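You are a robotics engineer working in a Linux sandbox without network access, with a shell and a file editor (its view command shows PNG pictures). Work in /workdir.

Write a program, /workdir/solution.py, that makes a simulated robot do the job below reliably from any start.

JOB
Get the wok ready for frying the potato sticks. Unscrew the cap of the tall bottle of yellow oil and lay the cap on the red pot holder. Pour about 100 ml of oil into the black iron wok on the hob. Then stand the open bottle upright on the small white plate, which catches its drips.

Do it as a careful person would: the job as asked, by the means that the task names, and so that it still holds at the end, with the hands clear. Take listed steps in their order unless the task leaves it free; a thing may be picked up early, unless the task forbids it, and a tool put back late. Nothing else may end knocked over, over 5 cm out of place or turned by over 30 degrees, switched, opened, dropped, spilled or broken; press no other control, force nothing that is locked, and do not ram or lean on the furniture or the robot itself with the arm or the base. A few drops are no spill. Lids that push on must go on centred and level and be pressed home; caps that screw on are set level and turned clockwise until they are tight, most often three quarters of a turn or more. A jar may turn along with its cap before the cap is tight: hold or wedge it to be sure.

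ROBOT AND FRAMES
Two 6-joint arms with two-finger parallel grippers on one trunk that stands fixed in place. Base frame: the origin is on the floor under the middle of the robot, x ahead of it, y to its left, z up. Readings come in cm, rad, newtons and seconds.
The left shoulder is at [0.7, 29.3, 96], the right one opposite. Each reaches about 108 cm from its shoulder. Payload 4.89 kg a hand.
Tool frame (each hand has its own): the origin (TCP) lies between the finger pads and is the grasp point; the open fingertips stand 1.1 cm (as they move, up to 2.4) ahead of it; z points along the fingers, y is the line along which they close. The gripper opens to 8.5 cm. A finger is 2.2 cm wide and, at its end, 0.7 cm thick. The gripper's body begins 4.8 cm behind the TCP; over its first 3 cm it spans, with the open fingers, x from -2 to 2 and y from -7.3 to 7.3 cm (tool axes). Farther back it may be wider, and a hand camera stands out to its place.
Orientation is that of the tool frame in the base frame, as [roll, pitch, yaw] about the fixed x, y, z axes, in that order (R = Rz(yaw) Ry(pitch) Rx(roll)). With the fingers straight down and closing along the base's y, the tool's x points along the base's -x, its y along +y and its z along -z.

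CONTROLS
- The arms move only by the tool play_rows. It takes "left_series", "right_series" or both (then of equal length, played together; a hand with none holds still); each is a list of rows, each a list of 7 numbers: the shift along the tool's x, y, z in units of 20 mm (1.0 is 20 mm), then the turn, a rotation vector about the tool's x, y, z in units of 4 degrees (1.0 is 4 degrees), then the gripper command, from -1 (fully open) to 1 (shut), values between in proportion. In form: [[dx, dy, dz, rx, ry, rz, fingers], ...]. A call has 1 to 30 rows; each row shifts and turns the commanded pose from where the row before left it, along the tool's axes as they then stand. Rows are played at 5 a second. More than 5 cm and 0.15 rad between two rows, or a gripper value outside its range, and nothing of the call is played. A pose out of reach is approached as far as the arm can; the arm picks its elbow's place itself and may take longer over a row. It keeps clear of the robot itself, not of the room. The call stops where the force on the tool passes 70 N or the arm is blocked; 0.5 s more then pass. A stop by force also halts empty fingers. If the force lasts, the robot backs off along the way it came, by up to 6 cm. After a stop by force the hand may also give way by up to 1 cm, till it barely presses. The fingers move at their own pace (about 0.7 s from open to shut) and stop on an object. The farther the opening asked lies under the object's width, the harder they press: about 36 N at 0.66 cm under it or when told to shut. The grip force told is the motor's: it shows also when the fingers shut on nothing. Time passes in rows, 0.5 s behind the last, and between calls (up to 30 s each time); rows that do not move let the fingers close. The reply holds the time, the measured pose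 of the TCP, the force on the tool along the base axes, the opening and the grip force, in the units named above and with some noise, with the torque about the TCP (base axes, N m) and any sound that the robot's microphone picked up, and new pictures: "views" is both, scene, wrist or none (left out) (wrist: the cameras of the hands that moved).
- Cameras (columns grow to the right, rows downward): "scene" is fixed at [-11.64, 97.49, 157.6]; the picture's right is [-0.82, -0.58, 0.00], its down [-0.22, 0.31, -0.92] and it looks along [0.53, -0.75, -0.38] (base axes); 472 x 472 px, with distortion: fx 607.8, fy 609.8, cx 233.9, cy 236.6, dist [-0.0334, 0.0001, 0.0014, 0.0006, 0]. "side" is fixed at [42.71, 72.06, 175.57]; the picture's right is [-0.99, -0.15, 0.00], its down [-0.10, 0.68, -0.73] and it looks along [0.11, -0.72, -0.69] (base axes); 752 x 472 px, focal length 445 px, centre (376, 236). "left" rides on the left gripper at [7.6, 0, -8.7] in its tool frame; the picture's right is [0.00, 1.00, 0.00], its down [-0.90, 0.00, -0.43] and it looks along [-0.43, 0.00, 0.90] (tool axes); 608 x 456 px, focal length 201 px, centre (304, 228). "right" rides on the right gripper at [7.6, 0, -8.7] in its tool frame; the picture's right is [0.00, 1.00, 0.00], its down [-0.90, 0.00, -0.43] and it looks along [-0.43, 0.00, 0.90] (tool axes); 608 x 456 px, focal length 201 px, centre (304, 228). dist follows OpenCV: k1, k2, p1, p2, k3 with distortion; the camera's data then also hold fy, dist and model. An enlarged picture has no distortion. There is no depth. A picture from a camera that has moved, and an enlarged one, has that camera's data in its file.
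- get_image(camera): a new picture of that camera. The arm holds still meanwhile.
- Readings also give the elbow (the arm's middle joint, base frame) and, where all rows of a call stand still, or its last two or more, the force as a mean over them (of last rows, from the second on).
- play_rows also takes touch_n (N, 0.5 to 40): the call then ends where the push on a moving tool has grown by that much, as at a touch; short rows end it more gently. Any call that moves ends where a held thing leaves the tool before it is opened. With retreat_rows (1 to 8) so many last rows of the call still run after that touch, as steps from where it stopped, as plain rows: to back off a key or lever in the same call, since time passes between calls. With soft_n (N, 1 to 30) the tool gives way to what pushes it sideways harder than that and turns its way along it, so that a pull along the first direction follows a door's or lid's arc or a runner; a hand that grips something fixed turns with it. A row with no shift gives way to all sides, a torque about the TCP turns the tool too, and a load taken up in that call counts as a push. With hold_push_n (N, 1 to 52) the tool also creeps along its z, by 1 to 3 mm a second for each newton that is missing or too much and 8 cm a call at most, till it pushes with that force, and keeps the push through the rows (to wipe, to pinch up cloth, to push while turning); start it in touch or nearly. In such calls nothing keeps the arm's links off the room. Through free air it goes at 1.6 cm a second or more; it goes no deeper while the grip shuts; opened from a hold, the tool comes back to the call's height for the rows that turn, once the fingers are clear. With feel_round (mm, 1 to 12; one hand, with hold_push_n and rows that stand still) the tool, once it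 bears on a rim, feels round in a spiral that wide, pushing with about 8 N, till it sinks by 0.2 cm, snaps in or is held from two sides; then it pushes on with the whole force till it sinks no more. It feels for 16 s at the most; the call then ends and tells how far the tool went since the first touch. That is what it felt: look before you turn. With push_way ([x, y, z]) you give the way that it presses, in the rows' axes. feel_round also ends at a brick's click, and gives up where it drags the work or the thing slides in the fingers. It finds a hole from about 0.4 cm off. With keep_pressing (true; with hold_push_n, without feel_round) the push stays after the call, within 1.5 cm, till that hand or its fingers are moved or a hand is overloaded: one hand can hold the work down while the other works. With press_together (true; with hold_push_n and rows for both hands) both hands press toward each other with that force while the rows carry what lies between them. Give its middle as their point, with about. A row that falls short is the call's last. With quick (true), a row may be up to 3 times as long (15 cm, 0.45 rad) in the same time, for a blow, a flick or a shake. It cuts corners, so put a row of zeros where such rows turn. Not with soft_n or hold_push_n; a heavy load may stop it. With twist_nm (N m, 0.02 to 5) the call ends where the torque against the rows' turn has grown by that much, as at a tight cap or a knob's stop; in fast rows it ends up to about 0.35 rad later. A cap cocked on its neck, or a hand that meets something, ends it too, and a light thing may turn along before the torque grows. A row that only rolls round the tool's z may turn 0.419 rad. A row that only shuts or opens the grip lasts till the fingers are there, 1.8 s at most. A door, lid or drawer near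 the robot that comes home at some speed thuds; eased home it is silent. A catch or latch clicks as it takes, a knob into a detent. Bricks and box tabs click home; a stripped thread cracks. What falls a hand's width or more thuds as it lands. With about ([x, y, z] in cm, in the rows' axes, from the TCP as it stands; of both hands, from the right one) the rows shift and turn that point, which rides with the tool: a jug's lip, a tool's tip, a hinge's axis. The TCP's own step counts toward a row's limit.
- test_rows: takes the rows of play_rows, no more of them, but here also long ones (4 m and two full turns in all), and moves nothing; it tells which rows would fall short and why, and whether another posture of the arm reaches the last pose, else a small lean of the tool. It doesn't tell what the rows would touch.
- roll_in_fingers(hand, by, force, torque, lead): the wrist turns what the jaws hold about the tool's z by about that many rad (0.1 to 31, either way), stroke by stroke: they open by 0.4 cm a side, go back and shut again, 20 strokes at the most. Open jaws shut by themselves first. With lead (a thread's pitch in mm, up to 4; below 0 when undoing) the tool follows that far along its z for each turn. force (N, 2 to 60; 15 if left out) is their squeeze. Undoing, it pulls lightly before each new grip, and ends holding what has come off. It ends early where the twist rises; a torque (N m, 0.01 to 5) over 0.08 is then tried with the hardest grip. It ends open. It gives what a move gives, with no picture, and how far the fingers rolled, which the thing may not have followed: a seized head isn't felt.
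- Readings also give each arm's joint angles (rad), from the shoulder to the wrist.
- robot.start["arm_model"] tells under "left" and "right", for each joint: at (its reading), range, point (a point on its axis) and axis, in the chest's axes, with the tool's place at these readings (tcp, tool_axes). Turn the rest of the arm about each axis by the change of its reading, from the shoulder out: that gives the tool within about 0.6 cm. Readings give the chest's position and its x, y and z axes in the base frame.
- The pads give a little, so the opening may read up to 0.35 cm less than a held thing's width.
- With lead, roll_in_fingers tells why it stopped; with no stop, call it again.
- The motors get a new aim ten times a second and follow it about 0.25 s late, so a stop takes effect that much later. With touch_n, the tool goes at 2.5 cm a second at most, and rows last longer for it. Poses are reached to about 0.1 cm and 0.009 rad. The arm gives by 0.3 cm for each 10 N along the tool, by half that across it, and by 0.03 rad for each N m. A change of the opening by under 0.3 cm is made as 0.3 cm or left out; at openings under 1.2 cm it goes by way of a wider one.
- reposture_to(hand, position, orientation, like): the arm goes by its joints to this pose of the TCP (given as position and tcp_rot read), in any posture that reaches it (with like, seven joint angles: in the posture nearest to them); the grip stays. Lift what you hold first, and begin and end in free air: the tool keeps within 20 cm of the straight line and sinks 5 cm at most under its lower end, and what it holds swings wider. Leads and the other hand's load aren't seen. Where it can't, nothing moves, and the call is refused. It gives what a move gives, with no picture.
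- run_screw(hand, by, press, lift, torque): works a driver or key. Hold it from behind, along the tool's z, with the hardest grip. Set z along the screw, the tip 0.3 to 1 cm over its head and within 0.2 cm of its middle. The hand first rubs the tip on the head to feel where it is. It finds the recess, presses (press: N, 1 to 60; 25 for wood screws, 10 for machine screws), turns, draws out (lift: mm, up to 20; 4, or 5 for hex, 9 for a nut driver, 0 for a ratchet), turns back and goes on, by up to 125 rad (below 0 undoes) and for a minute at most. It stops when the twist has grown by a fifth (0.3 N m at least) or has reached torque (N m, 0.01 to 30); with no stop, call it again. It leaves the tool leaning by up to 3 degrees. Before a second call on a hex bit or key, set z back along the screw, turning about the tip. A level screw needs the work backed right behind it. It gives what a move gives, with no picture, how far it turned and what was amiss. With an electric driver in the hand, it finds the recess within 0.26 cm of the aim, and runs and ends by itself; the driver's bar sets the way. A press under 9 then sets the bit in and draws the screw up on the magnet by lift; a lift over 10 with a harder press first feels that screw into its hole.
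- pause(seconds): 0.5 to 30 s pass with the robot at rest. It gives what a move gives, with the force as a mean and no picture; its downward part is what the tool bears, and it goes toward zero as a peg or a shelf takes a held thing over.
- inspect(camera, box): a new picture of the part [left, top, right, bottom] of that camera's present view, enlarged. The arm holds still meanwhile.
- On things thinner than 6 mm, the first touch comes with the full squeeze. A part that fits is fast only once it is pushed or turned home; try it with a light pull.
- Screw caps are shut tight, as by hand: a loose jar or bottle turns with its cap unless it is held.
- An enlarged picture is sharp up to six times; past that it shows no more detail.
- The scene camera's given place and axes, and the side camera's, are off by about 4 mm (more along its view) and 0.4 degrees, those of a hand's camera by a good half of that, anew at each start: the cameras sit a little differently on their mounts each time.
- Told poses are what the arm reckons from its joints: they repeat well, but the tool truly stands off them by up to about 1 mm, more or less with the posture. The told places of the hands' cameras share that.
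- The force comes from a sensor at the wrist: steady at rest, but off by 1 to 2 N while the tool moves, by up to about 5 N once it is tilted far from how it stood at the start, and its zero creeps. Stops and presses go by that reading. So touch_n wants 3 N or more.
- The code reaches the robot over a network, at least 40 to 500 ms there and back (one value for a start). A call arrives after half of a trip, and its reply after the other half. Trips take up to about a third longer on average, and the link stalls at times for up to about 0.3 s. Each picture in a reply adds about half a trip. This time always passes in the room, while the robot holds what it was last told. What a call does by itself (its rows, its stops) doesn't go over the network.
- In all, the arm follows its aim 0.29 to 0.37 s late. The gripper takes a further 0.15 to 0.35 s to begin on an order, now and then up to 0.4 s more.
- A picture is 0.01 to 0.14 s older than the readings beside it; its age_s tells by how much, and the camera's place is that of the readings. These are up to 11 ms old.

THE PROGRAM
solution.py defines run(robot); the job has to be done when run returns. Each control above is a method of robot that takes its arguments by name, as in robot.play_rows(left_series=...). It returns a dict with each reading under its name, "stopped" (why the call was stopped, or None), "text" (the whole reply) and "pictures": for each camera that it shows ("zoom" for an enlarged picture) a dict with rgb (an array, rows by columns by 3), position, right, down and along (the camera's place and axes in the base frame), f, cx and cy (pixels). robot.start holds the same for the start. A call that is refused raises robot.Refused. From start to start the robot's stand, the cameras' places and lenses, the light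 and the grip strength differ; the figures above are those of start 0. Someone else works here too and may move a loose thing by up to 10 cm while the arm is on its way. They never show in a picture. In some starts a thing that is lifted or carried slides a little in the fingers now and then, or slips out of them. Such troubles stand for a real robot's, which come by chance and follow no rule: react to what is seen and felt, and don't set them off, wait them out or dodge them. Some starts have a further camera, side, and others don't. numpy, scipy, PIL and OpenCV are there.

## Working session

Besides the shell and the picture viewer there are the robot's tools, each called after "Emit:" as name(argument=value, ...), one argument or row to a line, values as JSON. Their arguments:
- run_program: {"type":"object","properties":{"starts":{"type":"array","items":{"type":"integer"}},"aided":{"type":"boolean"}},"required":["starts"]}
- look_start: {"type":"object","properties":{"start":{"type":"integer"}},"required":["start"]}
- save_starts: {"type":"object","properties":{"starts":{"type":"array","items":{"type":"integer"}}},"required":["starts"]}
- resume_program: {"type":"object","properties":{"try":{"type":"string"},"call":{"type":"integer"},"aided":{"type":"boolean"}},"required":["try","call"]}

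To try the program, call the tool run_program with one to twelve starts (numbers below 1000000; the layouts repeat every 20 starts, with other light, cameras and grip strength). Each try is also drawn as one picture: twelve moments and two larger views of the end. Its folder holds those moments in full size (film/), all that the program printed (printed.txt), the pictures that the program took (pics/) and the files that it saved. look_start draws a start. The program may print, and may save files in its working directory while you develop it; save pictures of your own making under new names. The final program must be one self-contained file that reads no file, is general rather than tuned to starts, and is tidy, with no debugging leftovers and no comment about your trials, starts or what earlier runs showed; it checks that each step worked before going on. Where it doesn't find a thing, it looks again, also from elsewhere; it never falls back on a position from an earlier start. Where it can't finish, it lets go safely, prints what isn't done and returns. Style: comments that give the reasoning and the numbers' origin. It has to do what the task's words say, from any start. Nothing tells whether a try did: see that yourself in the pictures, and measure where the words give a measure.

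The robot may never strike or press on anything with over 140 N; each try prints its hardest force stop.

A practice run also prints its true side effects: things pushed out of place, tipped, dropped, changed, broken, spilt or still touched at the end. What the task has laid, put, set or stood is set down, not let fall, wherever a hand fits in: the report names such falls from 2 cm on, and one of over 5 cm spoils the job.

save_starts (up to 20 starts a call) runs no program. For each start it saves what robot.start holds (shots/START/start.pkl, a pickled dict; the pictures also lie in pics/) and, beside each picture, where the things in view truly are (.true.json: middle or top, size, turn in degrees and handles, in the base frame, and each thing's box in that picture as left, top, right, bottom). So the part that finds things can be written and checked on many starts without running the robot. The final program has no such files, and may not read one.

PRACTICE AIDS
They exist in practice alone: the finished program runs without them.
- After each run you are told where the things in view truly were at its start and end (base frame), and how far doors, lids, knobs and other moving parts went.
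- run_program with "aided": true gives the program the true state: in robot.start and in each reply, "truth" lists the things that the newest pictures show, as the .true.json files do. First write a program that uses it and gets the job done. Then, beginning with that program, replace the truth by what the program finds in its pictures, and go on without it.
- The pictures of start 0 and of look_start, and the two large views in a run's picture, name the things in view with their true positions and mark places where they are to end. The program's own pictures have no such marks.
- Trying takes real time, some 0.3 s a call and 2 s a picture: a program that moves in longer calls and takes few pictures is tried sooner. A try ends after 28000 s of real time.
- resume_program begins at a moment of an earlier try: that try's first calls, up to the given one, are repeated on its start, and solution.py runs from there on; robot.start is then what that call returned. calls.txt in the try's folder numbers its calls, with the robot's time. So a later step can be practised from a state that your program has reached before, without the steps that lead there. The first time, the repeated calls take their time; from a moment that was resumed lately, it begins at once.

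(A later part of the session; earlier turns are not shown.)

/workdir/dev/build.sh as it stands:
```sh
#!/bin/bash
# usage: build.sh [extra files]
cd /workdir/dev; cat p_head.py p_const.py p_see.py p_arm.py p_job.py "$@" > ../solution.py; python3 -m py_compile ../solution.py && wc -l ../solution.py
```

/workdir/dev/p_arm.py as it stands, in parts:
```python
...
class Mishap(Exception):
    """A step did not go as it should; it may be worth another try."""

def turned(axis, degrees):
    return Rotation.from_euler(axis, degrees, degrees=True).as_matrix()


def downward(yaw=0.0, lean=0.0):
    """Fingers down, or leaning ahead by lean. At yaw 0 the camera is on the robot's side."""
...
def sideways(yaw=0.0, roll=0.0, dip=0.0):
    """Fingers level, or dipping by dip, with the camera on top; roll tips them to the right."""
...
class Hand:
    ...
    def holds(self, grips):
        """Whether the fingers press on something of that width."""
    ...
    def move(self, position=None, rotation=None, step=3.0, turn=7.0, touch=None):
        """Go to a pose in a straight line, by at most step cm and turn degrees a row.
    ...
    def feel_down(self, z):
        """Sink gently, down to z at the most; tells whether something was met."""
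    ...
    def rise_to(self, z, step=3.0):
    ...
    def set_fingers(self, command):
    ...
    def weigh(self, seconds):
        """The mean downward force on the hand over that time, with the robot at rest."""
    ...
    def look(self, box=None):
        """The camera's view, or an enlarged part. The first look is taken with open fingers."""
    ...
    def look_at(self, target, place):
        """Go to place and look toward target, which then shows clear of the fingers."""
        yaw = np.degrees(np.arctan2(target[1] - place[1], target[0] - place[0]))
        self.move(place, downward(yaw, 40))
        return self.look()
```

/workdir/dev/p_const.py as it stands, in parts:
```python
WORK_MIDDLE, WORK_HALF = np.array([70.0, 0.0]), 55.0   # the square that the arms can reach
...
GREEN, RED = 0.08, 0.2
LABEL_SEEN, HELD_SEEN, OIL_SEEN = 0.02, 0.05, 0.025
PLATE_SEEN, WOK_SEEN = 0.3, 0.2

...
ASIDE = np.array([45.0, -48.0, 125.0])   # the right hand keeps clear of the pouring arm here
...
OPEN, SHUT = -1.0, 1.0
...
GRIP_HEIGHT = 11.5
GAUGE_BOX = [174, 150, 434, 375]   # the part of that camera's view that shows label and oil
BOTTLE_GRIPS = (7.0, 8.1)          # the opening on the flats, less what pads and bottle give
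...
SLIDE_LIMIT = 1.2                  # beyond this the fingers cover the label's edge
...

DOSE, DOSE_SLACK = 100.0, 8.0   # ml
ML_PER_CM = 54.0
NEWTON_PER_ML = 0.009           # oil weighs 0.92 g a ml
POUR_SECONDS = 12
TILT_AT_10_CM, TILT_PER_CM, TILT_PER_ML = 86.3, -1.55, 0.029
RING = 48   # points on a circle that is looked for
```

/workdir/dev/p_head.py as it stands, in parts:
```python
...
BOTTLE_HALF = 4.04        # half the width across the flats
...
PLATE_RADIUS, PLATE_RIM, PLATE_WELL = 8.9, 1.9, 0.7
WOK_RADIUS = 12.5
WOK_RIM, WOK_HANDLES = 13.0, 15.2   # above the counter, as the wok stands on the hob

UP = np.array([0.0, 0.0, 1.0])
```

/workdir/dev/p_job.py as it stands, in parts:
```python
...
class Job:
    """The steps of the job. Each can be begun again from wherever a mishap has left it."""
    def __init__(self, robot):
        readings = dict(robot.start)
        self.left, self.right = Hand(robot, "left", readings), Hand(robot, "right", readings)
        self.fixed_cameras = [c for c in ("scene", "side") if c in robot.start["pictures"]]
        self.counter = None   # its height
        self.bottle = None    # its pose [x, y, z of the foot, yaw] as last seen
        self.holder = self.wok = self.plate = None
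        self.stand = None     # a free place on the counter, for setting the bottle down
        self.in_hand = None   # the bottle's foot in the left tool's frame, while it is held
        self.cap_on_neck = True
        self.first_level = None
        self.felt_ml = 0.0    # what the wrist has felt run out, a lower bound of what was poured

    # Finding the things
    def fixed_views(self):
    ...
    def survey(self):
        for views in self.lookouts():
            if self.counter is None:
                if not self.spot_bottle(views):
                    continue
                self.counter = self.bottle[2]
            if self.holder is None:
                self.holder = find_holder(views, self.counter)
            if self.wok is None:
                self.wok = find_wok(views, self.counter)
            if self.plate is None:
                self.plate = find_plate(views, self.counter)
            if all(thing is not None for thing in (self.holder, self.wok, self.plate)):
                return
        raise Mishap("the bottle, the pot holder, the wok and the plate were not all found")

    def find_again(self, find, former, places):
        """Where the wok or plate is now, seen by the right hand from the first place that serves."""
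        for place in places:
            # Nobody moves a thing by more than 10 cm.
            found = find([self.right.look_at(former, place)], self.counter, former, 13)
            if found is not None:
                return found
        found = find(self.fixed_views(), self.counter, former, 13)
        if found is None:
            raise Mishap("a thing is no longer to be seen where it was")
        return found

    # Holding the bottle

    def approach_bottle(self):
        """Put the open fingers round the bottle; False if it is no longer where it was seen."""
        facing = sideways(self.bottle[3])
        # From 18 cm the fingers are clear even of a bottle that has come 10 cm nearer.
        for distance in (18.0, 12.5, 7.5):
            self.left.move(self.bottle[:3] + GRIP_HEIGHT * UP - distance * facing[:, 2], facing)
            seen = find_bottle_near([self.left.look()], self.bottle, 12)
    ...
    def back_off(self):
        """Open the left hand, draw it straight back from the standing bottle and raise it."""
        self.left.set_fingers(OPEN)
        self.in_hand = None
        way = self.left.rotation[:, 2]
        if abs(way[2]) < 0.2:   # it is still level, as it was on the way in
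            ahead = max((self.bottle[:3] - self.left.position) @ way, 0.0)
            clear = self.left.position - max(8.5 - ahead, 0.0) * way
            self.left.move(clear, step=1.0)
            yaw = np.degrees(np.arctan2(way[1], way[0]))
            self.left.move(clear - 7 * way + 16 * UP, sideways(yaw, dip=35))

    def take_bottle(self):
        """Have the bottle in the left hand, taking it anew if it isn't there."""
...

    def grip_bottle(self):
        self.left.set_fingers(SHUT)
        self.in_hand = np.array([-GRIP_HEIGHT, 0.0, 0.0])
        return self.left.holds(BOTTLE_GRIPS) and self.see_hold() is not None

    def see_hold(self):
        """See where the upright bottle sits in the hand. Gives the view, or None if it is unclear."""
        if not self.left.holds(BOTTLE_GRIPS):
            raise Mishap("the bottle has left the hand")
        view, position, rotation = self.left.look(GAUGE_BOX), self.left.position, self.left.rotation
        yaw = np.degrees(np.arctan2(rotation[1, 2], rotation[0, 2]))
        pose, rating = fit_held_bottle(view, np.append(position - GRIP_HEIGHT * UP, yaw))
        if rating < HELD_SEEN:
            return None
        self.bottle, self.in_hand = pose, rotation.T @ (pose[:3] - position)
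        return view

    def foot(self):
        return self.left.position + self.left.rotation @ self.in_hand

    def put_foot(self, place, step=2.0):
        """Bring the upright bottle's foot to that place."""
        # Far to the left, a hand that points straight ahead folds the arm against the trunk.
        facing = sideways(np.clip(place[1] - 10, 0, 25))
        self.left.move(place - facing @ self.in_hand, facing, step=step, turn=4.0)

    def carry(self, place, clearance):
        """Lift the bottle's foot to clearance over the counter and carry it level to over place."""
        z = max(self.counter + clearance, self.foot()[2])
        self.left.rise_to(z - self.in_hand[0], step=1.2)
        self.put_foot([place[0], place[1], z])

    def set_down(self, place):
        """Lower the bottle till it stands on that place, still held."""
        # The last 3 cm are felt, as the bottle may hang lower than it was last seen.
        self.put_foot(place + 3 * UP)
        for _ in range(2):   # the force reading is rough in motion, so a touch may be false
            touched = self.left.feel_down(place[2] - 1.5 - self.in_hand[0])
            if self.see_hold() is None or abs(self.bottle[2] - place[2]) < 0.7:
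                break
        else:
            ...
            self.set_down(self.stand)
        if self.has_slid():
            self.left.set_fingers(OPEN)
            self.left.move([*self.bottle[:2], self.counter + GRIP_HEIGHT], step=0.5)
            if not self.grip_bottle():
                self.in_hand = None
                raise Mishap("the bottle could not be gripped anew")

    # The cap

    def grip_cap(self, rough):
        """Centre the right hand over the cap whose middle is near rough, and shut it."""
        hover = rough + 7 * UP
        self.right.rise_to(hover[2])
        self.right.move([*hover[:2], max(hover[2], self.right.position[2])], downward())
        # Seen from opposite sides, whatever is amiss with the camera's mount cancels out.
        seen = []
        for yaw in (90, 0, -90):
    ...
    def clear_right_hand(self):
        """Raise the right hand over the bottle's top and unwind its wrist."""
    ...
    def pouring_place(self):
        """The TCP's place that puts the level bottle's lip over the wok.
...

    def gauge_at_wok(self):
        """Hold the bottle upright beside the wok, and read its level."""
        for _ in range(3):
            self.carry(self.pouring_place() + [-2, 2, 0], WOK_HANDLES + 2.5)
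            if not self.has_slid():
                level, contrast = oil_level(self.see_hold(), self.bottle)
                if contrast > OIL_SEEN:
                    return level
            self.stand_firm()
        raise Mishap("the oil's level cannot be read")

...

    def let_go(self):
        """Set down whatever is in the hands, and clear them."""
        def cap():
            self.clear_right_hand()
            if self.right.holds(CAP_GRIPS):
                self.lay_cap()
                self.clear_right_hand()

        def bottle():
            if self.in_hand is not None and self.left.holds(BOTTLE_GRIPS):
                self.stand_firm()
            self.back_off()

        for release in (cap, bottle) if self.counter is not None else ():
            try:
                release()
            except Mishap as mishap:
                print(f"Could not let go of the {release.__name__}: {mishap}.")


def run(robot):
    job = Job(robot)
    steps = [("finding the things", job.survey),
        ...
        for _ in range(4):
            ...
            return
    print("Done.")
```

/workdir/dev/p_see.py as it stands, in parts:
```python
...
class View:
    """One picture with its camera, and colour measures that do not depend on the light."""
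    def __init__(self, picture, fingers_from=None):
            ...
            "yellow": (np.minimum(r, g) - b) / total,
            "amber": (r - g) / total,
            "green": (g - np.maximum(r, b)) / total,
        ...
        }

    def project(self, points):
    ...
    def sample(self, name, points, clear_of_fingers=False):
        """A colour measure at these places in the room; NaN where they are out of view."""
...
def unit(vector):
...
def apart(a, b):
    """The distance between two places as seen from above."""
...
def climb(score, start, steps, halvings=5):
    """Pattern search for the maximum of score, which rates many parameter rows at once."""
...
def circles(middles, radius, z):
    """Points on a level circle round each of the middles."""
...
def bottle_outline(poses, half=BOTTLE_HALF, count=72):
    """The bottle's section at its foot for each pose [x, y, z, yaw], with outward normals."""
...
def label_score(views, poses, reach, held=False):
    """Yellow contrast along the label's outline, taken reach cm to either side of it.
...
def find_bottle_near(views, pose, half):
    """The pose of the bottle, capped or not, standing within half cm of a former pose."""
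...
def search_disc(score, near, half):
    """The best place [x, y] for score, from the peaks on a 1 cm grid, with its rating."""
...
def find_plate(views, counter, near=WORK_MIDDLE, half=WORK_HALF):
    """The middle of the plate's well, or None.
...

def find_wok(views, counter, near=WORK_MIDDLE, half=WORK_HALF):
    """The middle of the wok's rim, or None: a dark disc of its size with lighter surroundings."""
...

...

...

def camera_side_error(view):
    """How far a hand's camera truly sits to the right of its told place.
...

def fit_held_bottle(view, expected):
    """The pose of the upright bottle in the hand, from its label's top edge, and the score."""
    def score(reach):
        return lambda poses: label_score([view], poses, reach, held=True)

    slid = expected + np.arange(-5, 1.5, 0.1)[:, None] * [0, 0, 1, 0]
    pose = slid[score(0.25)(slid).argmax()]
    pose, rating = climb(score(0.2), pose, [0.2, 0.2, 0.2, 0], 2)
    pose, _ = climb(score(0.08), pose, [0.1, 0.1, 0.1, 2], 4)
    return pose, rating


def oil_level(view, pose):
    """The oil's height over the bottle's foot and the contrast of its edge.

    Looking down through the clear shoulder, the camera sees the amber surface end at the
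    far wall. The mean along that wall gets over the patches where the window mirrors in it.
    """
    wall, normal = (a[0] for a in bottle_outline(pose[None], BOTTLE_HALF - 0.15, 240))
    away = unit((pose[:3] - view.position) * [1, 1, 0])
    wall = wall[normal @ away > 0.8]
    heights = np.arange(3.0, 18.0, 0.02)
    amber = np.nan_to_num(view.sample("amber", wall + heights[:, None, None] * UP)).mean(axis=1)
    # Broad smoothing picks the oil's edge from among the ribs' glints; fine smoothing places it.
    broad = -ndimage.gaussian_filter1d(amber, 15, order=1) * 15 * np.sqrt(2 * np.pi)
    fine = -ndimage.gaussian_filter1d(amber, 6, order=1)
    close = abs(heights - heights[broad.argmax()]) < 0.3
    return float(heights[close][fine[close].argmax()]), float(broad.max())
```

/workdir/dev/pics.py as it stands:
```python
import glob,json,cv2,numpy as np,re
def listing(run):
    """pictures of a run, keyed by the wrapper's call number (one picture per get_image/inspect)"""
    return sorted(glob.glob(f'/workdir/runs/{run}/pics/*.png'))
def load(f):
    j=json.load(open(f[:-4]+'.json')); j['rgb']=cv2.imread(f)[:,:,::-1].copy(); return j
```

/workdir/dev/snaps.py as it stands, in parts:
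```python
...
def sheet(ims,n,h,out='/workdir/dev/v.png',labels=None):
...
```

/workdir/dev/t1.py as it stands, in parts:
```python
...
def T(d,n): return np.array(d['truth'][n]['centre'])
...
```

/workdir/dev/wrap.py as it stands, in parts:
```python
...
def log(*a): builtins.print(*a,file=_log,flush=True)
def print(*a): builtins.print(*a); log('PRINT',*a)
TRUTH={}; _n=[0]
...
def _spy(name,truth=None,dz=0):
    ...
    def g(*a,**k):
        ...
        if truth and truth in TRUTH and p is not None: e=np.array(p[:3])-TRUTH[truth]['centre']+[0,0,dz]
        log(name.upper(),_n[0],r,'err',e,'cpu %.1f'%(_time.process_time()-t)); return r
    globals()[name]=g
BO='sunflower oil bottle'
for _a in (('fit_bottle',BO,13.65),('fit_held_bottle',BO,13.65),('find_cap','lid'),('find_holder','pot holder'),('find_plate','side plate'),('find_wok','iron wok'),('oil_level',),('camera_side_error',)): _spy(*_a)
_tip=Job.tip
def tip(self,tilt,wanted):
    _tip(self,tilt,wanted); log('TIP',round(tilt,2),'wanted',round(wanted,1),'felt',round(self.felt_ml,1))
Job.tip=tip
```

```bash
cd /workdir/dev; python3 - <<'E'
s=open('p_see.py').read()
old=s[s.index('def find_wok('):s.index('def camera_side_error(')]
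new='''def find_wok(view, counter, near=WORK_MIDDLE, half=WORK_HALF):
    """The middle of the wok's rim, or None.

    The hob is dark as well, but streaked by its grates. The wok is a smooth dark disc that
    ends sharply, best seen from low down, where its rim stands against the white wall.
    """
    def light(xy, radius):
        return view.sample("light", circles(xy, radius, counter + WOK_RIM), True)

    def score(xy):
        inside = np.array([light(xy, r) for r in (4.0, 5.5, 7.0, 8.5, 10.0)])
        dark = np.clip((-0.45 - inside) / 0.5, 0, 1).mean(axis=0)
        streaked = np.clip(abs(np.diff(inside, axis=0)) / 0.5, 0, 1).mean(axis=0)
        edge = np.tanh((light(xy, WOK_RADIUS + 0.8) - light(xy, WOK_RADIUS - 0.8)) / 0.3)
        return np.nan_to_num(dark * (edge + 0.3) - streaked).mean(axis=1)

    xy, rating = search_disc(score, near, half)
    return np.append(xy, counter + WOK_RIM) if rating > WOK_SEEN else None


'''
s=s.replace(old,new)
old=s[s.index('def fit_held_bottle('):]
new='''def fit_held_bottle(view, expected):
    """The pose of the upright bottle in the hand, from its label's top edge, and the score.

    Between the jaws it can have slid up or down, and along the fingers.
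    """
    def score(reach):
        return lambda poses: label_score([view], poses, reach, held=True)

    way = np.radians(expected[3])
    slid = expected + np.array([[ahead * np.cos(way), ahead * np.sin(way), up, 0]
                                for ahead in np.arange(-1.5, 3.1, 0.3)
                                for up in np.arange(-5, 1.6, 0.2)])
    pose = slid[score(0.25)(slid).argmax()]
    pose, rating = climb(score(0.2), pose, [0.2, 0.2, 0.2, 0], 2)
    pose, _ = climb(score(0.08), pose, [0.1, 0.1, 0.1, 2], 4)
    return pose, rating


def oil_level(view, pose):
    """The oil's height over the bottle's foot and the contrast of its edge.

    Looking down through the clear shoulder, the camera sees the amber surface end at the
    far wall. The mean along that wall gets over the patches where the window mirrors in it.
    """
    wall, normal = (a[0] for a in bottle_outline(pose[None], BOTTLE_HALF - 0.15, 240))
    away = unit((pose[:3] - view.position) * [1, 1, 0])
    wall = wall[normal @ away > 0.8]
    heights = np.arange(5.5, 18.0, 0.02)   # lower down, the near side of the label hides it
    amber = np.nan_to_num(view.sample("amber", wall + heights[:, None, None] * UP)).mean(axis=1)
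    # Broad smoothing picks the oil's edge from among the ribs' glints; fine smoothing places it.
    broad = -ndimage.gaussian_filter1d(amber, 15, order=1) * 15 * np.sqrt(2 * np.pi)
    fine = -ndimage.gaussian_filter1d(amber, 6, order=1)
    close = abs(heights - heights[broad.argmax()]) < 0.3
    return float(heights[close][fine[close].argmax()]), float(broad.max())
'''
s=s.replace(old,new)
s=s.replace('"amber": (r - g) / total,','"amber": (r - g - 0.3 * (g - b)) / total,   # the label\'s yellow comes to zero')
open('p_see.py','w').write(s)
s=open('p_head.py').read()
s=s.replace('WOK_RADIUS = 12.5\nWOK_RIM, WOK_HANDLES = 13.0, 15.2','WOK_RADIUS = 11.4         # inside the rolled rim\nWOK_RIM, WOK_HANDLES = 13.5, 15.2')
open('p_head.py','w').write(s)
E
sed -i 's/PLATE_SEEN, WOK_SEEN = 0.3, 0.2/PLATE_SEEN, WOK_SEEN = 0.35, 0.45/' p_const.py
cat > t9.py <<'E'
from t1 import *
import pics
CA=np.array([[0,1,0],[-0.9,0,-0.43],[-0.43,0,0.9]]); CA/=np.linalg.norm(CA,axis=1,keepdims=True)
def tcp(v):
    R=v.axes.T@CA; return v.position-R@[7.6,0,-8.7],R
def gauge(f):
    v=View(pics.load(f)); P,R=tcp(v); yaw=np.degrees(np.arctan2(R[1,2],R[0,2]))
    pose,r=fit_held_bottle(v,np.append(P-11.5*UP,yaw)); ih=R.T@(pose[:3]-P); L,c=oil_level(v,pose)
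    return v,pose,ih,r,L,c
if __name__=='__main__':
  for run in sys.argv[1:]:
    fs=[f for f in pics.listing(run) if 'zoom' in f][1:]; out=[]
    for f in fs:
        v,pose,ih,r,L,c=gauge(f); out.append('%s(%.1f,%.1f)r%d L%.2f c%d'%(f[-12:-9],ih[0]+11.5,ih[2],r*100,L,c*1000))
    print(run,' | '.join(out))
E
python3 t9.py 012_start6 012_start8 012_start11
```

```text
012_start6 018(-0.2,-0.1)r13 L11.40 c70 | 024(-0.2,0.0)r12 L11.38 c73 | 025(-0.2,0.0)r12 L11.38 c72 | 059(-0.1,-0.1)r12 L11.38 c71 | 064(0.8,-0.1)r13 L11.30 c79 | 069(-1.1,-0.2)r7 L11.40 c76 | 074(-2.8,1.0)r5 L11.18 c74 | 079(-3.7,0.5)r5 L11.22 c66 | 084(-0.3,0.0)r12 L11.38 c69 | 085(-0.3,0.0)r12 L11.38 c69 | 321(-0.3,1.2)r12 L11.34 c74 | 322(-0.3,1.2)r12 L11.32 c72 | 325(-0.3,1.3)r13 L11.36 c69 | 329(-0.3,1.1)r13 L11.34 c73 | 330(-0.3,1.2)r13 L11.32 c72 | 334(-0.3,1.2)r13 L11.36 c68 | 338(-0.3,1.3)r13 L11.30 c73 | 339(-0.3,1.3)r13 L11.30 c74 | 343(-0.0,-0.2)r11 L11.38 c75 | 346(-0.1,-0.2)r11 L11.40 c70 | 348(-0.1,-0.2)r11 L11.42 c69 | 363(-0.0,-0.2)r11 L10.48 c77 | 364(-0.0,-0.2)r11 L10.48 c77 | 380(-0.1,-0.2)r11 L10.46 c78 | 381(-0.1,-0.2)r11 L10.48 c78 | 397(-0.0,-0.3)r11 L9.20 c66 | 398(0.0,-0.3)r11 L9.18 c65 | 414(-0.0,-0.3)r11 L8.96 c66 | 415(-0.0,-0.3)r11 L8.96 c66 | 431(-0.1,-0.2)r11 L8.22 c49 | 432(-0.1,-0.2)r11 L8.22 c50 | 436(-0.1,-0.2)r11 L8.20 c53 | 437(-0.0,-0.2)r11 L8.18 c52 | 659(-0.1,0.7)r12 L8.16 c67 | 660(-0.1,0.7)r12 L8.16 c66 | 665(-0.1,0.8)r12 L8.14 c57 | 669(-0.1,0.9)r12 L8.12 c55 | 673(-0.0,0.6)r12 L8.18 c50
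012_start8 018(-0.0,-0.0)r13 L9.22 c73 | 024(-3.9,1.1)r6 L7.76 c44 | 025(-3.9,1.1)r6 L7.76 c44 | 030(0.1,0.8)r12 L9.22 c57 | 065(0.1,0.8)r12 L9.22 c59 | 070(1.0,1.0)r13 L9.20 c70 | 075(-1.0,0.8)r12 L9.26 c70 | 079(-3.0,2.8)r6 L8.58 c52 | 084(-4.0,2.5)r6 L8.68 c58 | 089(0.1,0.8)r12 L9.20 c60 | 090(0.1,0.8)r12 L9.22 c59 | 325(0.1,1.4)r11 L9.16 c72 | 326(0.1,1.4)r11 L9.16 c73 | 330(0.1,1.1)r11 L9.20 c64 | 331(0.1,1.2)r11 L9.20 c65 | 349(-0.7,1.4)r11 L7.62 c55 | 353(-0.6,1.3)r11 L7.54 c62 | 354(-0.6,1.3)r11 L7.56 c62 | 358(-0.1,0.2)r11 L7.56 c61 | 361(-0.1,0.2)r12 L7.56 c49 | 362(-0.1,0.2)r12 L7.56 c50 | 379(-0.1,0.1)r11 L7.46 c47 | 380(-0.1,0.1)r11 L7.48 c49 | 397(-0.3,0.1)r12 L5.84 c9 | 398(-0.3,0.1)r12 L17.26 c9 | 415(-0.3,0.1)r12 L17.26 c9 | 416(-0.3,0.1)r12 L17.28 c9 | 433(-0.4,-0.6)r10 L17.44 c10 | 434(-0.4,-0.6)r9 L17.46 c10 | 438(-2.3,0.7)r6 L13.68 c5 | 439(-2.3,0.7)r6 L13.68 c5 | 443(-0.1,0.0)r12 L5.64 c6 | 665(-0.1,2.0)r12 L6.00 c7 | 666(-0.1,2.0)r12 L5.98 c8 | 671(-0.3,2.6)r12 L15.84 c27 | 677(-0.3,2.5)r13 L15.30 c9
012_start11 018(-0.0,-0.1)r13 L10.86 c76 | 024(-0.1,-0.0)r12 L10.88 c74 | 025(-0.1,-0.0)r12 L10.86 c74 | 058(-0.1,-0.1)r12 L10.90 c74 | 063(0.8,-0.0)r13 L10.84 c76 | 068(-1.2,-0.0)r11 L10.90 c71 | 073(-2.8,0.9)r5 L10.64 c49 | 077(-4.0,1.2)r6 L10.60 c63 | 082(-0.2,-0.0)r12 L10.86 c73 | 083(-0.2,-0.0)r12 L10.86 c73 | 319(-0.2,0.8)r12 L10.86 c71 | 320(-0.2,0.8)r12 L10.86 c71 | 324(-0.2,1.0)r12 L10.90 c71 | 325(-0.2,1.0)r12 L10.80 c65 | 342(-0.2,1.0)r11 L9.72 c52 | 343(-0.2,1.0)r11 L9.78 c56 | 360(-0.2,0.9)r11 L9.64 c49 | 361(-0.2,0.9)r11 L9.78 c55 | 378(-0.2,1.0)r11 L8.28 c53 | 379(-0.2,1.0)r11 L8.32 c53 | 395(-0.2,1.1)r11 L7.88 c54 | 400(-0.2,0.9)r12 L7.92 c63 | 401(-0.2,0.9)r12 L7.90 c63 | 404(-0.2,1.1)r11 L7.96 c50 | 405(-0.2,1.1)r11 L7.70 c53 | 422(-0.2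,1.0)r11 L6.82 c45 | 423(-0.2,1.0)r11 L6.90 c48 | 427(-0.2,1.0)r12 L6.88 c57 | 428(-0.2,1.0)r12 L6.84 c56 | 650(-0.1,1.2)r12 L6.92 c53 | 651(-0.1,1.2)r12 L6.92 c53 | 656(-0.2,1.2)r12 L6.86 c36 | 662(-0.1,1.1)r12 L6.96 c59
```

```bash
cd /workdir/dev; cat > t10.py <<'E'
from t9 import *
ims=[];labs=[]
for run,n in (('012_start11','404'),('012_start11','405'),('012_start11','360'),('012_start11','422'),('012_start6','431'),('012_start8','379'),('012_start6','018'),('012_start8','397')):
    v,pose,ih,r,L,c=gauge(f'/workdir/runs/{run}/pics/{n}_zoom.png')
    wall, normal = (a[0] for a in bottle_outline(pose[None], BOTTLE_HALF - 0.15, 480))
    away = unit((pose[:3] - v.position) * [1, 1, 0]); i=np.where(normal@away>0.5)[0]; i=i[np.argsort(wall[i,1])]; wall=wall[i]
    H=np.arange(L+2,L-2,-0.02) if c>0.02 else np.arange(8,4,-0.02)
    uv=v.project(wall+H[:,None,None]*UP).astype(np.float32)
    im=cv2.remap(v.camera['rgb'],uv[...,0],uv[...,1],cv2.INTER_LINEAR); im=cv2.resize(im,(200,200))
    a=np.nan_to_num(v.sample('amber',wall[normal[i]@away>0.8]+H[:,None,None]*UP)); pl=np.full((200,160,3),255,np.uint8); pl[100]=200
    for prof,col in ((a.mean(1),(255,0,0)),(np.median(a,1),(0,0,255))):
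        cv2.polylines(pl,[np.c_[30+prof*900,np.arange(len(prof))].astype(np.int32)],False,col)
    ims.append(np.hstack([im,pl])); labs.append(f'{n} {L:.2f}')
sheet(ims,3,300,labels=labs)
E
python3 t10.py
```

```text
(no output)
```

View /workdir/dev/v.png

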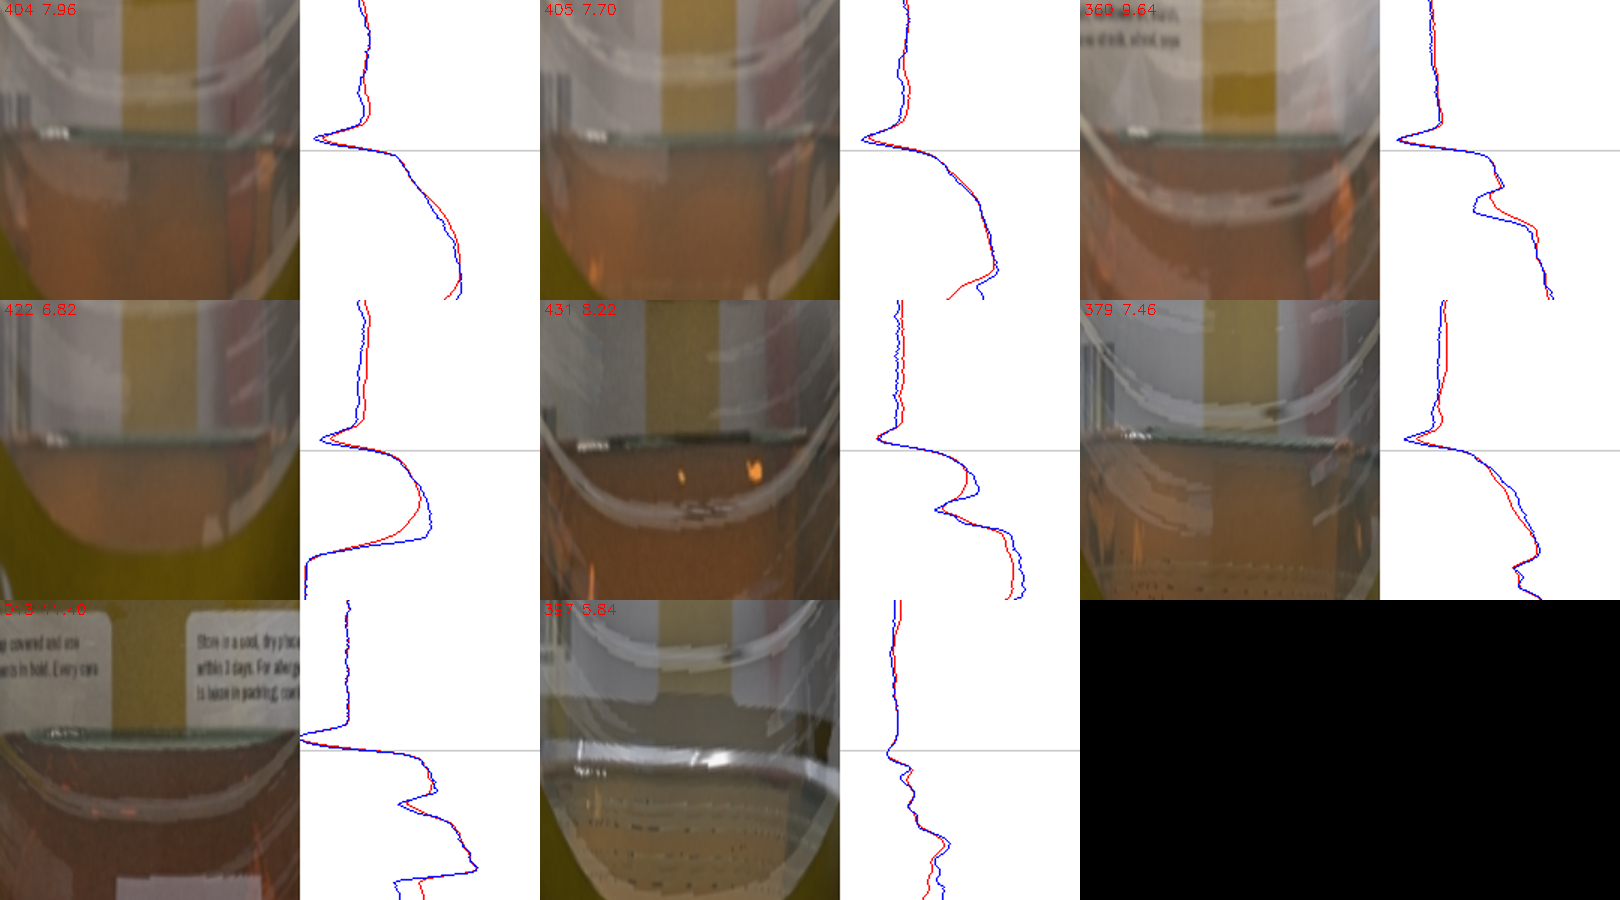

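```bash
cd /workdir/dev; cat > flow.py <<'E'
import numpy as np
from scipy.optimize import least_squares
np.set_printoptions(precision=2,suppress=True,linewidth=200)
A=50.5
seq=[(11.40,[(87.19,10.48),(85.82,10.47),(88.91,9.19),(88.62,8.96),(89.83,8.21)]),(10.66,[(88.4,9.64),(87.08,9.62),(89.83,8.28),(89.48,8.12),(90.8,7.32)]),(10.84,[(87.99,9.76),(87.02,9.73),(89.71,8.30),(89.83,7.90),(91.32,6.87)]),(9.2,[(90.52,7.56),(90.23,7.47)])]
D=[]
for L,ps in seq:
    for a,l in ps: D.append((L,a,12.6,(L-l)*A)); L=l
D=np.array(D)
def model(x,p,L,a,T):
    V=np.maximum(A*(L-x[0])+x[1]*(a-90),1e-6); T=T+1.5
    return V*(1-np.exp(-T/x[2])) if p==1 else V*(1-(1+(p-1)*(V/100)**(p-1)*T/x[2])**(-1/(p-1)))
if __name__=='__main__':
  for p in (1,1.5,2,2.5):
    r=least_squares(lambda x: model(x,p,*D.T[:3])-D[:,3],[7.5,45,8]); print(p,r.x,r.fun.std().round(1),r.fun.round())
E
python3 flow.py; grep -h '^POUR' ../runs/012_start{6,3,11,8}/log.txt | awk '$2==100' | sed 's/np.float64//g' | python3 -c "
import sys,ast
for l in sys.stdin:
    h,t=l.split('[',1); t=ast.literal_eval('['+t); print(h,[(round(a,1),round((t[0][1]-b)/0.009)) for a,b in t[::2]])"
```

```text
1 [ 7.65 45.63 10.5 ] 3.5 [-1. -1.  4. -1.  5.  7. -1.  0. -2.  4. -3. -2. -4. -2.  2. -8. -0.]
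1.5 [ 7.48 45.45  9.12] 3.2 [-2. -1.  5. -1.  4.  7. -1.  1. -1.  3. -4. -2. -4. -3.  1. -6.  1.]
2 [ 7.29 45.38  9.4 ] 3.1 [-3. -1.  5. -0.  3.  7. -1.  1. -1.  2. -4. -2. -4. -3.  0. -5.  2.]
2.5 [ 7.08 45.34 10.99] 3.1 [-3. -1.  5. -0.  3.  7. -1.  1. -0.  2. -4. -2. -3. -3.  0. -5.  2.]
POUR 100 87.0 87.19 12.7 11.42 10.44  [(1.2, 0), (3.6, 17), (6.0, 23), (8.4, 31), (10.7, 36)]
POUR 100 88.52 88.91 12.7 10.44 9.2  [(1.2, 0), (3.5, 23), (5.9, 31), (8.3, 42), (10.7, 50)]
POUR 100 88.21 88.4 12.7 10.64 9.64  [(1.2, 0), (3.7, 12), (6.2, 23), (8.7, 31), (11.2, 32)]
POUR 100 89.79 89.83 12.7 9.62 8.28  [(1.3, 0), (3.7, 17), (6.2, 29), (8.7, 44), (11.2, 48)]
POUR 100 87.99 87.99 12.6 10.78 9.78  [(1.3, 0), (3.5, 19), (5.7, 24), (7.8, 22), (10.0, 26)]
POUR 100 89.57 89.71 12.6 9.76 8.32  [(1.1, 0), (3.3, 24), (5.4, 37), (7.6, 36), (9.7, 42)]
POUR 100 90.47 90.52 12.6 9.18 7.56  [(1.1, 0), (3.2, 23), (5.3, 34), (7.4, 38), (9.6, 44)]
POUR 100 93.11 93.5 12.5 7.48 13.68  [(1.0, 0), (3.2, 29), (5.3, 49), (7.4, 63), (9.5, 74)]
```

```bash
cd /workdir/dev; python3 - <<'E'
s=open('p_see.py').read()
old=s[s.index('def fit_held_bottle('):s.index('def oil_level(')]
new='''def fit_held_bottle(view, expected):
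    """The pose of the upright bottle in the hand, from its label's top edge, and the score.

    Between the jaws it can have slid up or down, and a little along the fingers. Once the
    near edge has slid out of view the two look alike, so the second has a small price.
    """
    way = np.array([np.cos(np.radians(expected[3])), np.sin(np.radians(expected[3])), 0, 0])

    def score(reach):
        return lambda poses: (label_score([view], poses, reach, held=True)
                              - 0.015 * abs((poses - expected) @ way))

    slid = np.array([expected + ahead * way + [0, 0, up, 0]
                     for ahead in np.arange(-1.5, 2.5, 0.3) for up in np.arange(-5, 1.6, 0.2)])
    pose = slid[score(0.25)(slid).argmax()]
    pose, rating = climb(score(0.2), pose, [0.2, 0.2, 0.2, 0], 2)
    pose, _ = climb(score(0.08), pose, [0.1, 0.1, 0.1, 2], 4)
    return pose, rating


'''
s=s.replace(old,new)
open('p_see.py','w').write(s)

s=open('p_const.py').read()
s=s[:s.index('DOSE, DOSE_SLACK')]+'''DOSE, DOSE_SLACK = 100.0, 8.0   # ml
NEWTON_PER_ML = 0.009           # oil weighs 0.92 g a ml
ML_PER_CM = 50.5                # from the bottle's weight at different levels
# The bottle's pouring law, from levels before and after pours. Lying level it keeps what
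# stands KEPT_LEVEL high upright, and ML_PER_DEGREE less for each degree beyond that.
KEPT_LEVEL, ML_PER_DEGREE = 7.3, 45.4
# An excess of v ml over what it keeps runs out at v * v / SLUGGISHNESS ml a second, for as
# long as the tilt is held and for FLOW_IN_MOTION s more, while it tips and comes back.
SLUGGISHNESS, FLOW_IN_MOTION = 940.0, 1.5
POUR_SECONDS = 12.0             # slow enough that half a second is about 1 ml at the end
RING = 48   # points on a circle that is looked for
'''
s=s.replace('LABEL_SEEN, HELD_SEEN, OIL_SEEN = 0.02, 0.05, 0.025','LABEL_SEEN, HELD_SEEN, OIL_SEEN = 0.02, 0.035, 0.03')
open('p_const.py','w').write(s)

s=open('p_job.py').read()
s=s.replace("self.wok = find_wok(views, self.counter)","self.wok = find_wok(views[1], self.counter)")
old=s[s.index('    def find_again('):s.index('    # Holding the bottle')]
s=s.replace(old,'')
old=s[s.index('    def grip_bottle(self):'):s.index('    # The cap\n')]
new='''    def grip_bottle(self):
        self.left.set_fingers(SHUT)
        self.in_hand = np.array([-GRIP_HEIGHT, 0.0, 0.0])
        if not self.left.holds(BOTTLE_GRIPS) or self.has_slid():
            self.in_hand = None
        return self.in_hand is not None

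    def see_hold(self):
        """See where the upright bottle sits between the jaws; gives the view, None if unclear."""
        view, position, rotation = self.left.look(GAUGE_BOX), self.left.position, self.left.rotation
        expected = [*self.foot()[:2], position[2] - GRIP_HEIGHT, heading(rotation[:, 2])]
        pose, rating = fit_held_bottle(view, np.array(expected))
        if rating < HELD_SEEN:
            return None
        self.bottle, self.in_hand = pose, rotation.T @ (pose[:3] - position)
        return view

    def has_slid(self):
        if not self.left.holds(BOTTLE_GRIPS):
            raise Mishap("the bottle has left the hand")
        return self.see_hold() is None \\
            or np.linalg.norm(self.in_hand + [GRIP_HEIGHT, 0, 0]) > SLIDE_LIMIT

    def regrip(self, surface):
        """Let go of the bottle, which stands at that height, and hold it in the proper place."""
        self.left.set_fingers(OPEN)
        self.left.move([*self.left.position[:2], surface + GRIP_HEIGHT], step=0.5)
        if self.see_hold() is not None:
            self.left.move([*self.bottle[:2], surface + GRIP_HEIGHT], step=0.5)
        if not self.grip_bottle():
            raise Mishap("the bottle could not be gripped anew")

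    def foot(self):
        return self.left.position + self.left.rotation @ self.in_hand

    def put_foot(self, place):
        """Bring the upright bottle's foot to that place."""
        # Far to the left, a hand that points straight ahead folds the arm against the trunk.
        facing = sideways(np.clip(place[1] - 10, 0, 25))
        self.left.move(place - facing @ self.in_hand, facing, step=2.0, turn=4.0)

    def lift(self):
        """Lift the standing bottle by 3 cm, and see that it has come along."""
        surface = self.foot()[2]
        for _ in range(4):
            self.left.rise_to(self.left.position[2] + 3.0, step=1.0)
            if not self.has_slid():
                return
            self.lower(surface)
            self.regrip(surface)
        raise Mishap("the bottle keeps sliding in the fingers")

    def lower(self, surface):
        """Feel down till the bottle, still held, stands on a surface of that height."""
        for _ in range(2):   # the force reading is rough in motion, so a touch may be false
            if not self.left.feel_down(surface + GRIP_HEIGHT - 2.0):
                raise Mishap("the bottle met nothing to stand on")
            if self.see_hold() is None or abs(self.bottle[2] - surface) < 0.8:
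                return
        raise Mishap("the bottle met something before it stood")

    def carry(self, place, clearance):
        """Carry the bottle level to over that place, its foot at least so high over the counter."""
        if self.foot()[2] < self.counter + 1.5:
            self.lift()
        z = max(self.counter + clearance, self.foot()[2])
        self.left.rise_to(z - self.in_hand[0], step=1.2)
        self.put_foot(np.array([place[0], place[1], z]))

    def set_down(self, place):
        """Stand the bottle, still held, on the place under it."""
        if self.foot()[2] > place[2] + 4:
            self.see_hold()
            self.put_foot(place + 3 * UP)   # the rest is felt, as it may yet slide
        self.lower(place[2])

    def stand_firm(self):
        """Have the bottle stand on its free place, held in the proper way."""
        self.take_bottle()
        if apart(self.foot(), self.stand) > 1.0 or self.foot()[2] > self.counter + 0.8:
            self.carry(self.stand, 3.0)
            self.set_down(self.stand)
        if self.has_slid():
            self.regrip(self.counter)

'''
s=s.replace(old,new)
old=s[s.index('    def gauge_at_wok(self):'):s.index('    def let_go(self):')]
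new='''    def see_wok(self):
        for place in (ASIDE, ASIDE + [-5, 15, 3], ASIDE + [10, -15, 3]):
            found = find_wok(self.right.look_at(self.wok, place), self.counter, self.wok, 20)
            if found is not None:
                self.wok = found
                return
        raise Mishap("the wok is not to be seen")

    def gauge_at_wok(self):
        """Hold the bottle upright beside the wok and read its level; None if it is unclear."""
        for _ in range(3):
            self.carry(self.pouring_place() + [-2, 2, 0], WOK_HANDLES + 2.5)
            if not self.has_slid():
                self.left.weigh(2.0)   # the oil swings for a while after a move
                views = [self.left.look(GAUGE_BOX) for _ in range(3)]
                level, contrast = np.median([oil_level(v, self.bottle) for v in views], axis=0)
                return level if contrast > OIL_SEEN else None
            self.stand_firm()
        raise Mishap("the bottle keeps sliding in the fingers")

    def tip(self, level, wanted):
        """Pour the wanted ml from a bottle filled to level, by the pouring law."""
        excess = wanted / 2 + np.sqrt(wanted ** 2 / 4 + SLUGGISHNESS * wanted / POUR_SECONDS)
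        tilt = 90 + (excess - (level - KEPT_LEVEL) * ML_PER_CM) / ML_PER_DEGREE
        upright = self.left.position
        try:
            # Nothing runs yet 6 degrees short of the tilt; from there it is one quick step.
            self.left.move(self.pouring_place(), sideways(roll=tilt - 6), turn=4.5)
            self.left.move(self.pouring_place(), sideways(roll=tilt), turn=3.5)
            # The wrist misses its aim by some 0.3 degrees, or 14 ml: the time makes up for it.
            excess += (np.degrees(np.arccos(self.left.rotation[2, 0])) - tilt) * ML_PER_DEGREE
            seconds = SLUGGISHNESS * wanted / (excess * max(excess - wanted, 1.0))
            self.poured += wanted
            self.hold_tilt(np.clip(seconds - FLOW_IN_MOTION, 0.0, 2 * POUR_SECONDS), wanted)
        finally:
            self.left.move(upright, sideways(), turn=5.5)

    def hold_tilt(self, seconds, wanted):
        """Let the oil run for that time, unless the wrist feels the wanted ml gone sooner.

        The force reading jumps by some 30 ml with each move but is steady at rest. So it
        misses the first third of a pour: it can catch a gush, but not measure the dose.
        """
        end = self.left.readings["time"] + seconds
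        full = None
        while (rest := end - self.left.readings["time"]) > 0.6:
            weight = self.left.weigh(0.5)
            full = weight if full is None else full
            if (full - weight) / NEWTON_PER_ML > wanted:
                return

    def pour(self):
        self.take_bottle()
        self.clear_right_hand()
        self.see_wok()
        for _ in range(5):
            level = self.gauge_at_wok()
            if level is not None:
                self.first_level = self.first_level or level
                self.poured = (self.first_level - level) * ML_PER_CM
            # Oil that has sunk below the label is too pale to read; the law's figure stands then.
            if self.poured > DOSE - DOSE_SLACK:
                return
            if level is None:
                self.stand_firm()
                raise Mishap("the oil's level cannot be read")
            self.see_wok()
            self.tip(level, DOSE - self.poured)
        raise Mishap("too little oil runs out")

    # The plate

    def see_plate(self):
        beside = np.array([self.plate[0] - 14, self.plate[1] - 34, self.counter + 36])
        for place in (beside, beside + [18, -4, 8], None):
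            views = self.fixed_views() if place is None else [self.right.look_at(self.plate, place)]
            found = find_plate(views, self.counter, self.plate, 14)
            if found is not None:
                self.plate = found
                return
        raise Mishap("the plate is not to be seen")

    def stand_on_plate(self):
        self.take_bottle()
        self.carry(self.plate, WOK_HANDLES + 2.5)
        self.see_plate()
        for _ in range(4):   # a last look from just above it, as it may be moved meanwhile
            self.see_hold()
            self.put_foot(self.plate + 6 * UP)
            self.see_plate()
            if apart(self.plate, self.foot()) < 1.5:
                break
        else:
            raise Mishap("the plate does not stay in place")
        self.set_down(self.plate)
        self.back_off()
        views = [self.left.look(), self.right.look()]
        bottle = find_bottle_near(views, self.bottle, 12)
        plate = find_plate(views, self.counter, self.plate, 14)
        if bottle is None or plate is None or apart(bottle, plate) > 3.0:
            raise Mishap("the bottle is not seen to stand on the plate")

'''
s=s.replace(old,new)
s=s.replace("        self.felt_ml = 0.0    # what the wrist has felt run out, a lower bound of what was poured\n","        self.poured = 0.0     # ml\n")
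s=s.replace('''            yaw = np.degrees(np.arctan2(way[1], way[0]))
            self.left.move(clear - 7 * way + 16 * UP, sideways(yaw, dip=35))''','''            self.left.move(clear - 7 * way + 16 * UP, sideways(heading(way), dip=35))''')
s=s.replace("while (rest := end - self.left.readings[\"time\"]) > 0.6:","while end - self.left.readings[\"time\"] > 0.6:   # half of a pause and its reply")
s=s.replace('print("Done.")','print(f"Done: about {job.poured:.0f} ml poured.")')
open('p_job.py','w').write(s)

s=open('p_arm.py').read()
s=s.replace('''        yaw = np.degrees(np.arctan2(target[1] - place[1], target[0] - place[0]))
        self.move(place, downward(yaw, 40))''','''        self.move(place, downward(heading(target - place), 40))''')
s=s.replace('''def turned(''','''def heading(way):
    return np.degrees(np.arctan2(way[1], way[0]))


def turned(''')
open('p_arm.py','w').write(s)

s=open('wrap.py').read()
s=s[:s.index('_tip=Job.tip')]+'''_tip=Job.tip
def tip(self,level,wanted):
    log('TIP',round(level,2),round(wanted,1)); _tip(self,level,wanted)
Job.tip=tip
_hold=Job.hold_tilt
def hold(self,seconds,wanted):
    t=self.left.readings['time']; a=np.degrees(np.arccos(self.left.rotation[2,0])); _hold(self,seconds,wanted); log('HOLD',round(a,2),round(seconds,1),round(self.left.readings['time']-t,1))
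Job.hold_tilt=hold
_sh=Job.see_hold
def sh(self):
    v=_sh(self); t=TRUTH.get(BO)
    log('INHAND',self.in_hand+[11.5,0,0],v is not None,*(('true',self.left.rotation.T@(t['centre']-self.left.position)-[2.15,0,0],'tilt',t['tilt'],'yaw',t['yaw']) if t else ())); return v
Job.see_hold=sh
'''
s=s.replace("log(name.upper(),_n[0],r,'err',e,'cpu %.1f'%(_time.process_time()-t))","log(name.upper(),_n[0],*((r[0],np.round(r[1],3)) if isinstance(r,tuple) else (r,)),'err',e)")
s=s.replace("_spy(*_a)\n","_spy(*_a)\n_sd=search_disc\ndef search_disc(*a):\n    r=_sd(*a); log('  rating',round(r[1],2)); return r\n")
open('wrap.py','w').write(s)
E
python3 t9.py 012_start8 | cut -c1-420; python3 t9.py 012_start6 | cut -c1-300;  python3 t9.py 012_start11 | cut -c1-300; ./build.sh wrap.py
cat > rep.py <<'E'
import sys,glob,re
for d in sorted(glob.glob('/workdir/runs/%s_*'%sys.argv[1]),key=lambda d:int(d.split('start')[1])):
    L=open(d+'/log.txt').read().splitlines(); out=[]
    lv=[l.split() for l in L if l.startswith('OIL_LEVEL')]
    lv=['%.2f'%sorted(float(x[2]) for x in lv[i:i+3])[1]+('' if min(float(x[3]) for x in lv[i:i+3])>0.04 else '(c%s)'%lv[i][3]) for i in range(0,len(lv)-2,3)]
    out.append('L '+'>'.join(lv)); out+=[l for l in L if l.startswith(('HOLD','PRINT','!!'))]
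    ih=[re.findall(r'\[([^\]]*)\]',l) for l in L if l.startswith('INHAND')]; sl=[round(float(x[0].split()[0]),1) for x in ih]
    if sl and max(map(abs,sl))>0.4: out.append('slides %s'%sl)
    tl=[int(float(l.split('tilt')[1].split()[0])) for l in L if l.startswith('INHAND') and 'tilt' in l]
    if tl and max(tl)>1: out.append('tilts %s'%tl)
    out.append('rat '+','.join(l.split()[1] for l in L if l.startswith('  rating')))
    print(d.split('/')[-1],' | '.join(out).replace('PRINT ',''))
E
```

```text
012_start8 018(0.0,-0.0)r12 L9.20 c73 | 024(-3.5,0.5)r5 L8.04 c43 | 025(-3.6,0.6)r5 L8.04 c44 | 030(0.1,0.8)r11 L9.22 c57 | 065(0.1,0.8)r10 L9.22 c58 | 070(1.0,1.0)r11 L9.20 c70 | 075(-1.0,0.8)r11 L9.26 c70 | 079(-2.1,1.0)r5 L9.22 c51 | 084(-2.5,0.0)r5 L9.52 c62 | 089(0.1,0.8)r11 L9.22 c59 | 090(0.1,0.8)r11 L9.22 c59 | 325(0.1,1.3)r9 L9.16 c72 | 326(0.1,1.3)r9 L9.16 c72 | 330(0.1,1.1)r9 L9.20 c64 | 331(0.1,1.1)r10 L9
012_start6 018(-0.2,-0.1)r13 L11.40 c70 | 024(-0.2,0.0)r12 L11.38 c73 | 025(-0.2,0.0)r12 L11.38 c72 | 059(-0.2,-0.1)r12 L11.40 c71 | 064(0.8,-0.1)r13 L11.30 c79 | 069(-1.2,-0.1)r7 L11.40 c76 | 074(-2.2,-0.1)r4 L11.38 c71 | 079(-3.3,-0.1)r5 L11.36 c66 | 084(-0.2,-0.0)r12 L11.36 c68 | 085(-0.2,-0.0)r1
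012_start11 018(-0.1,-0.1)r13 L10.86 c76 | 024(-0.1,-0.0)r12 L10.88 c74 | 025(-0.1,-0.0)r12 L10.86 c74 | 058(-0.1,-0.1)r12 L10.90 c75 | 063(0.8,-0.1)r13 L10.84 c76 | 068(-1.2,-0.1)r11 L10.90 c71 | 073(-2.2,-0.2)r5 L10.88 c50 | 077(-3.3,0.1)r5 L10.90 c64 | 082(-0.1,-0.1)r12 L10.86 c73 | 083(-0.1,-0.1
1044 ../solution.py
```

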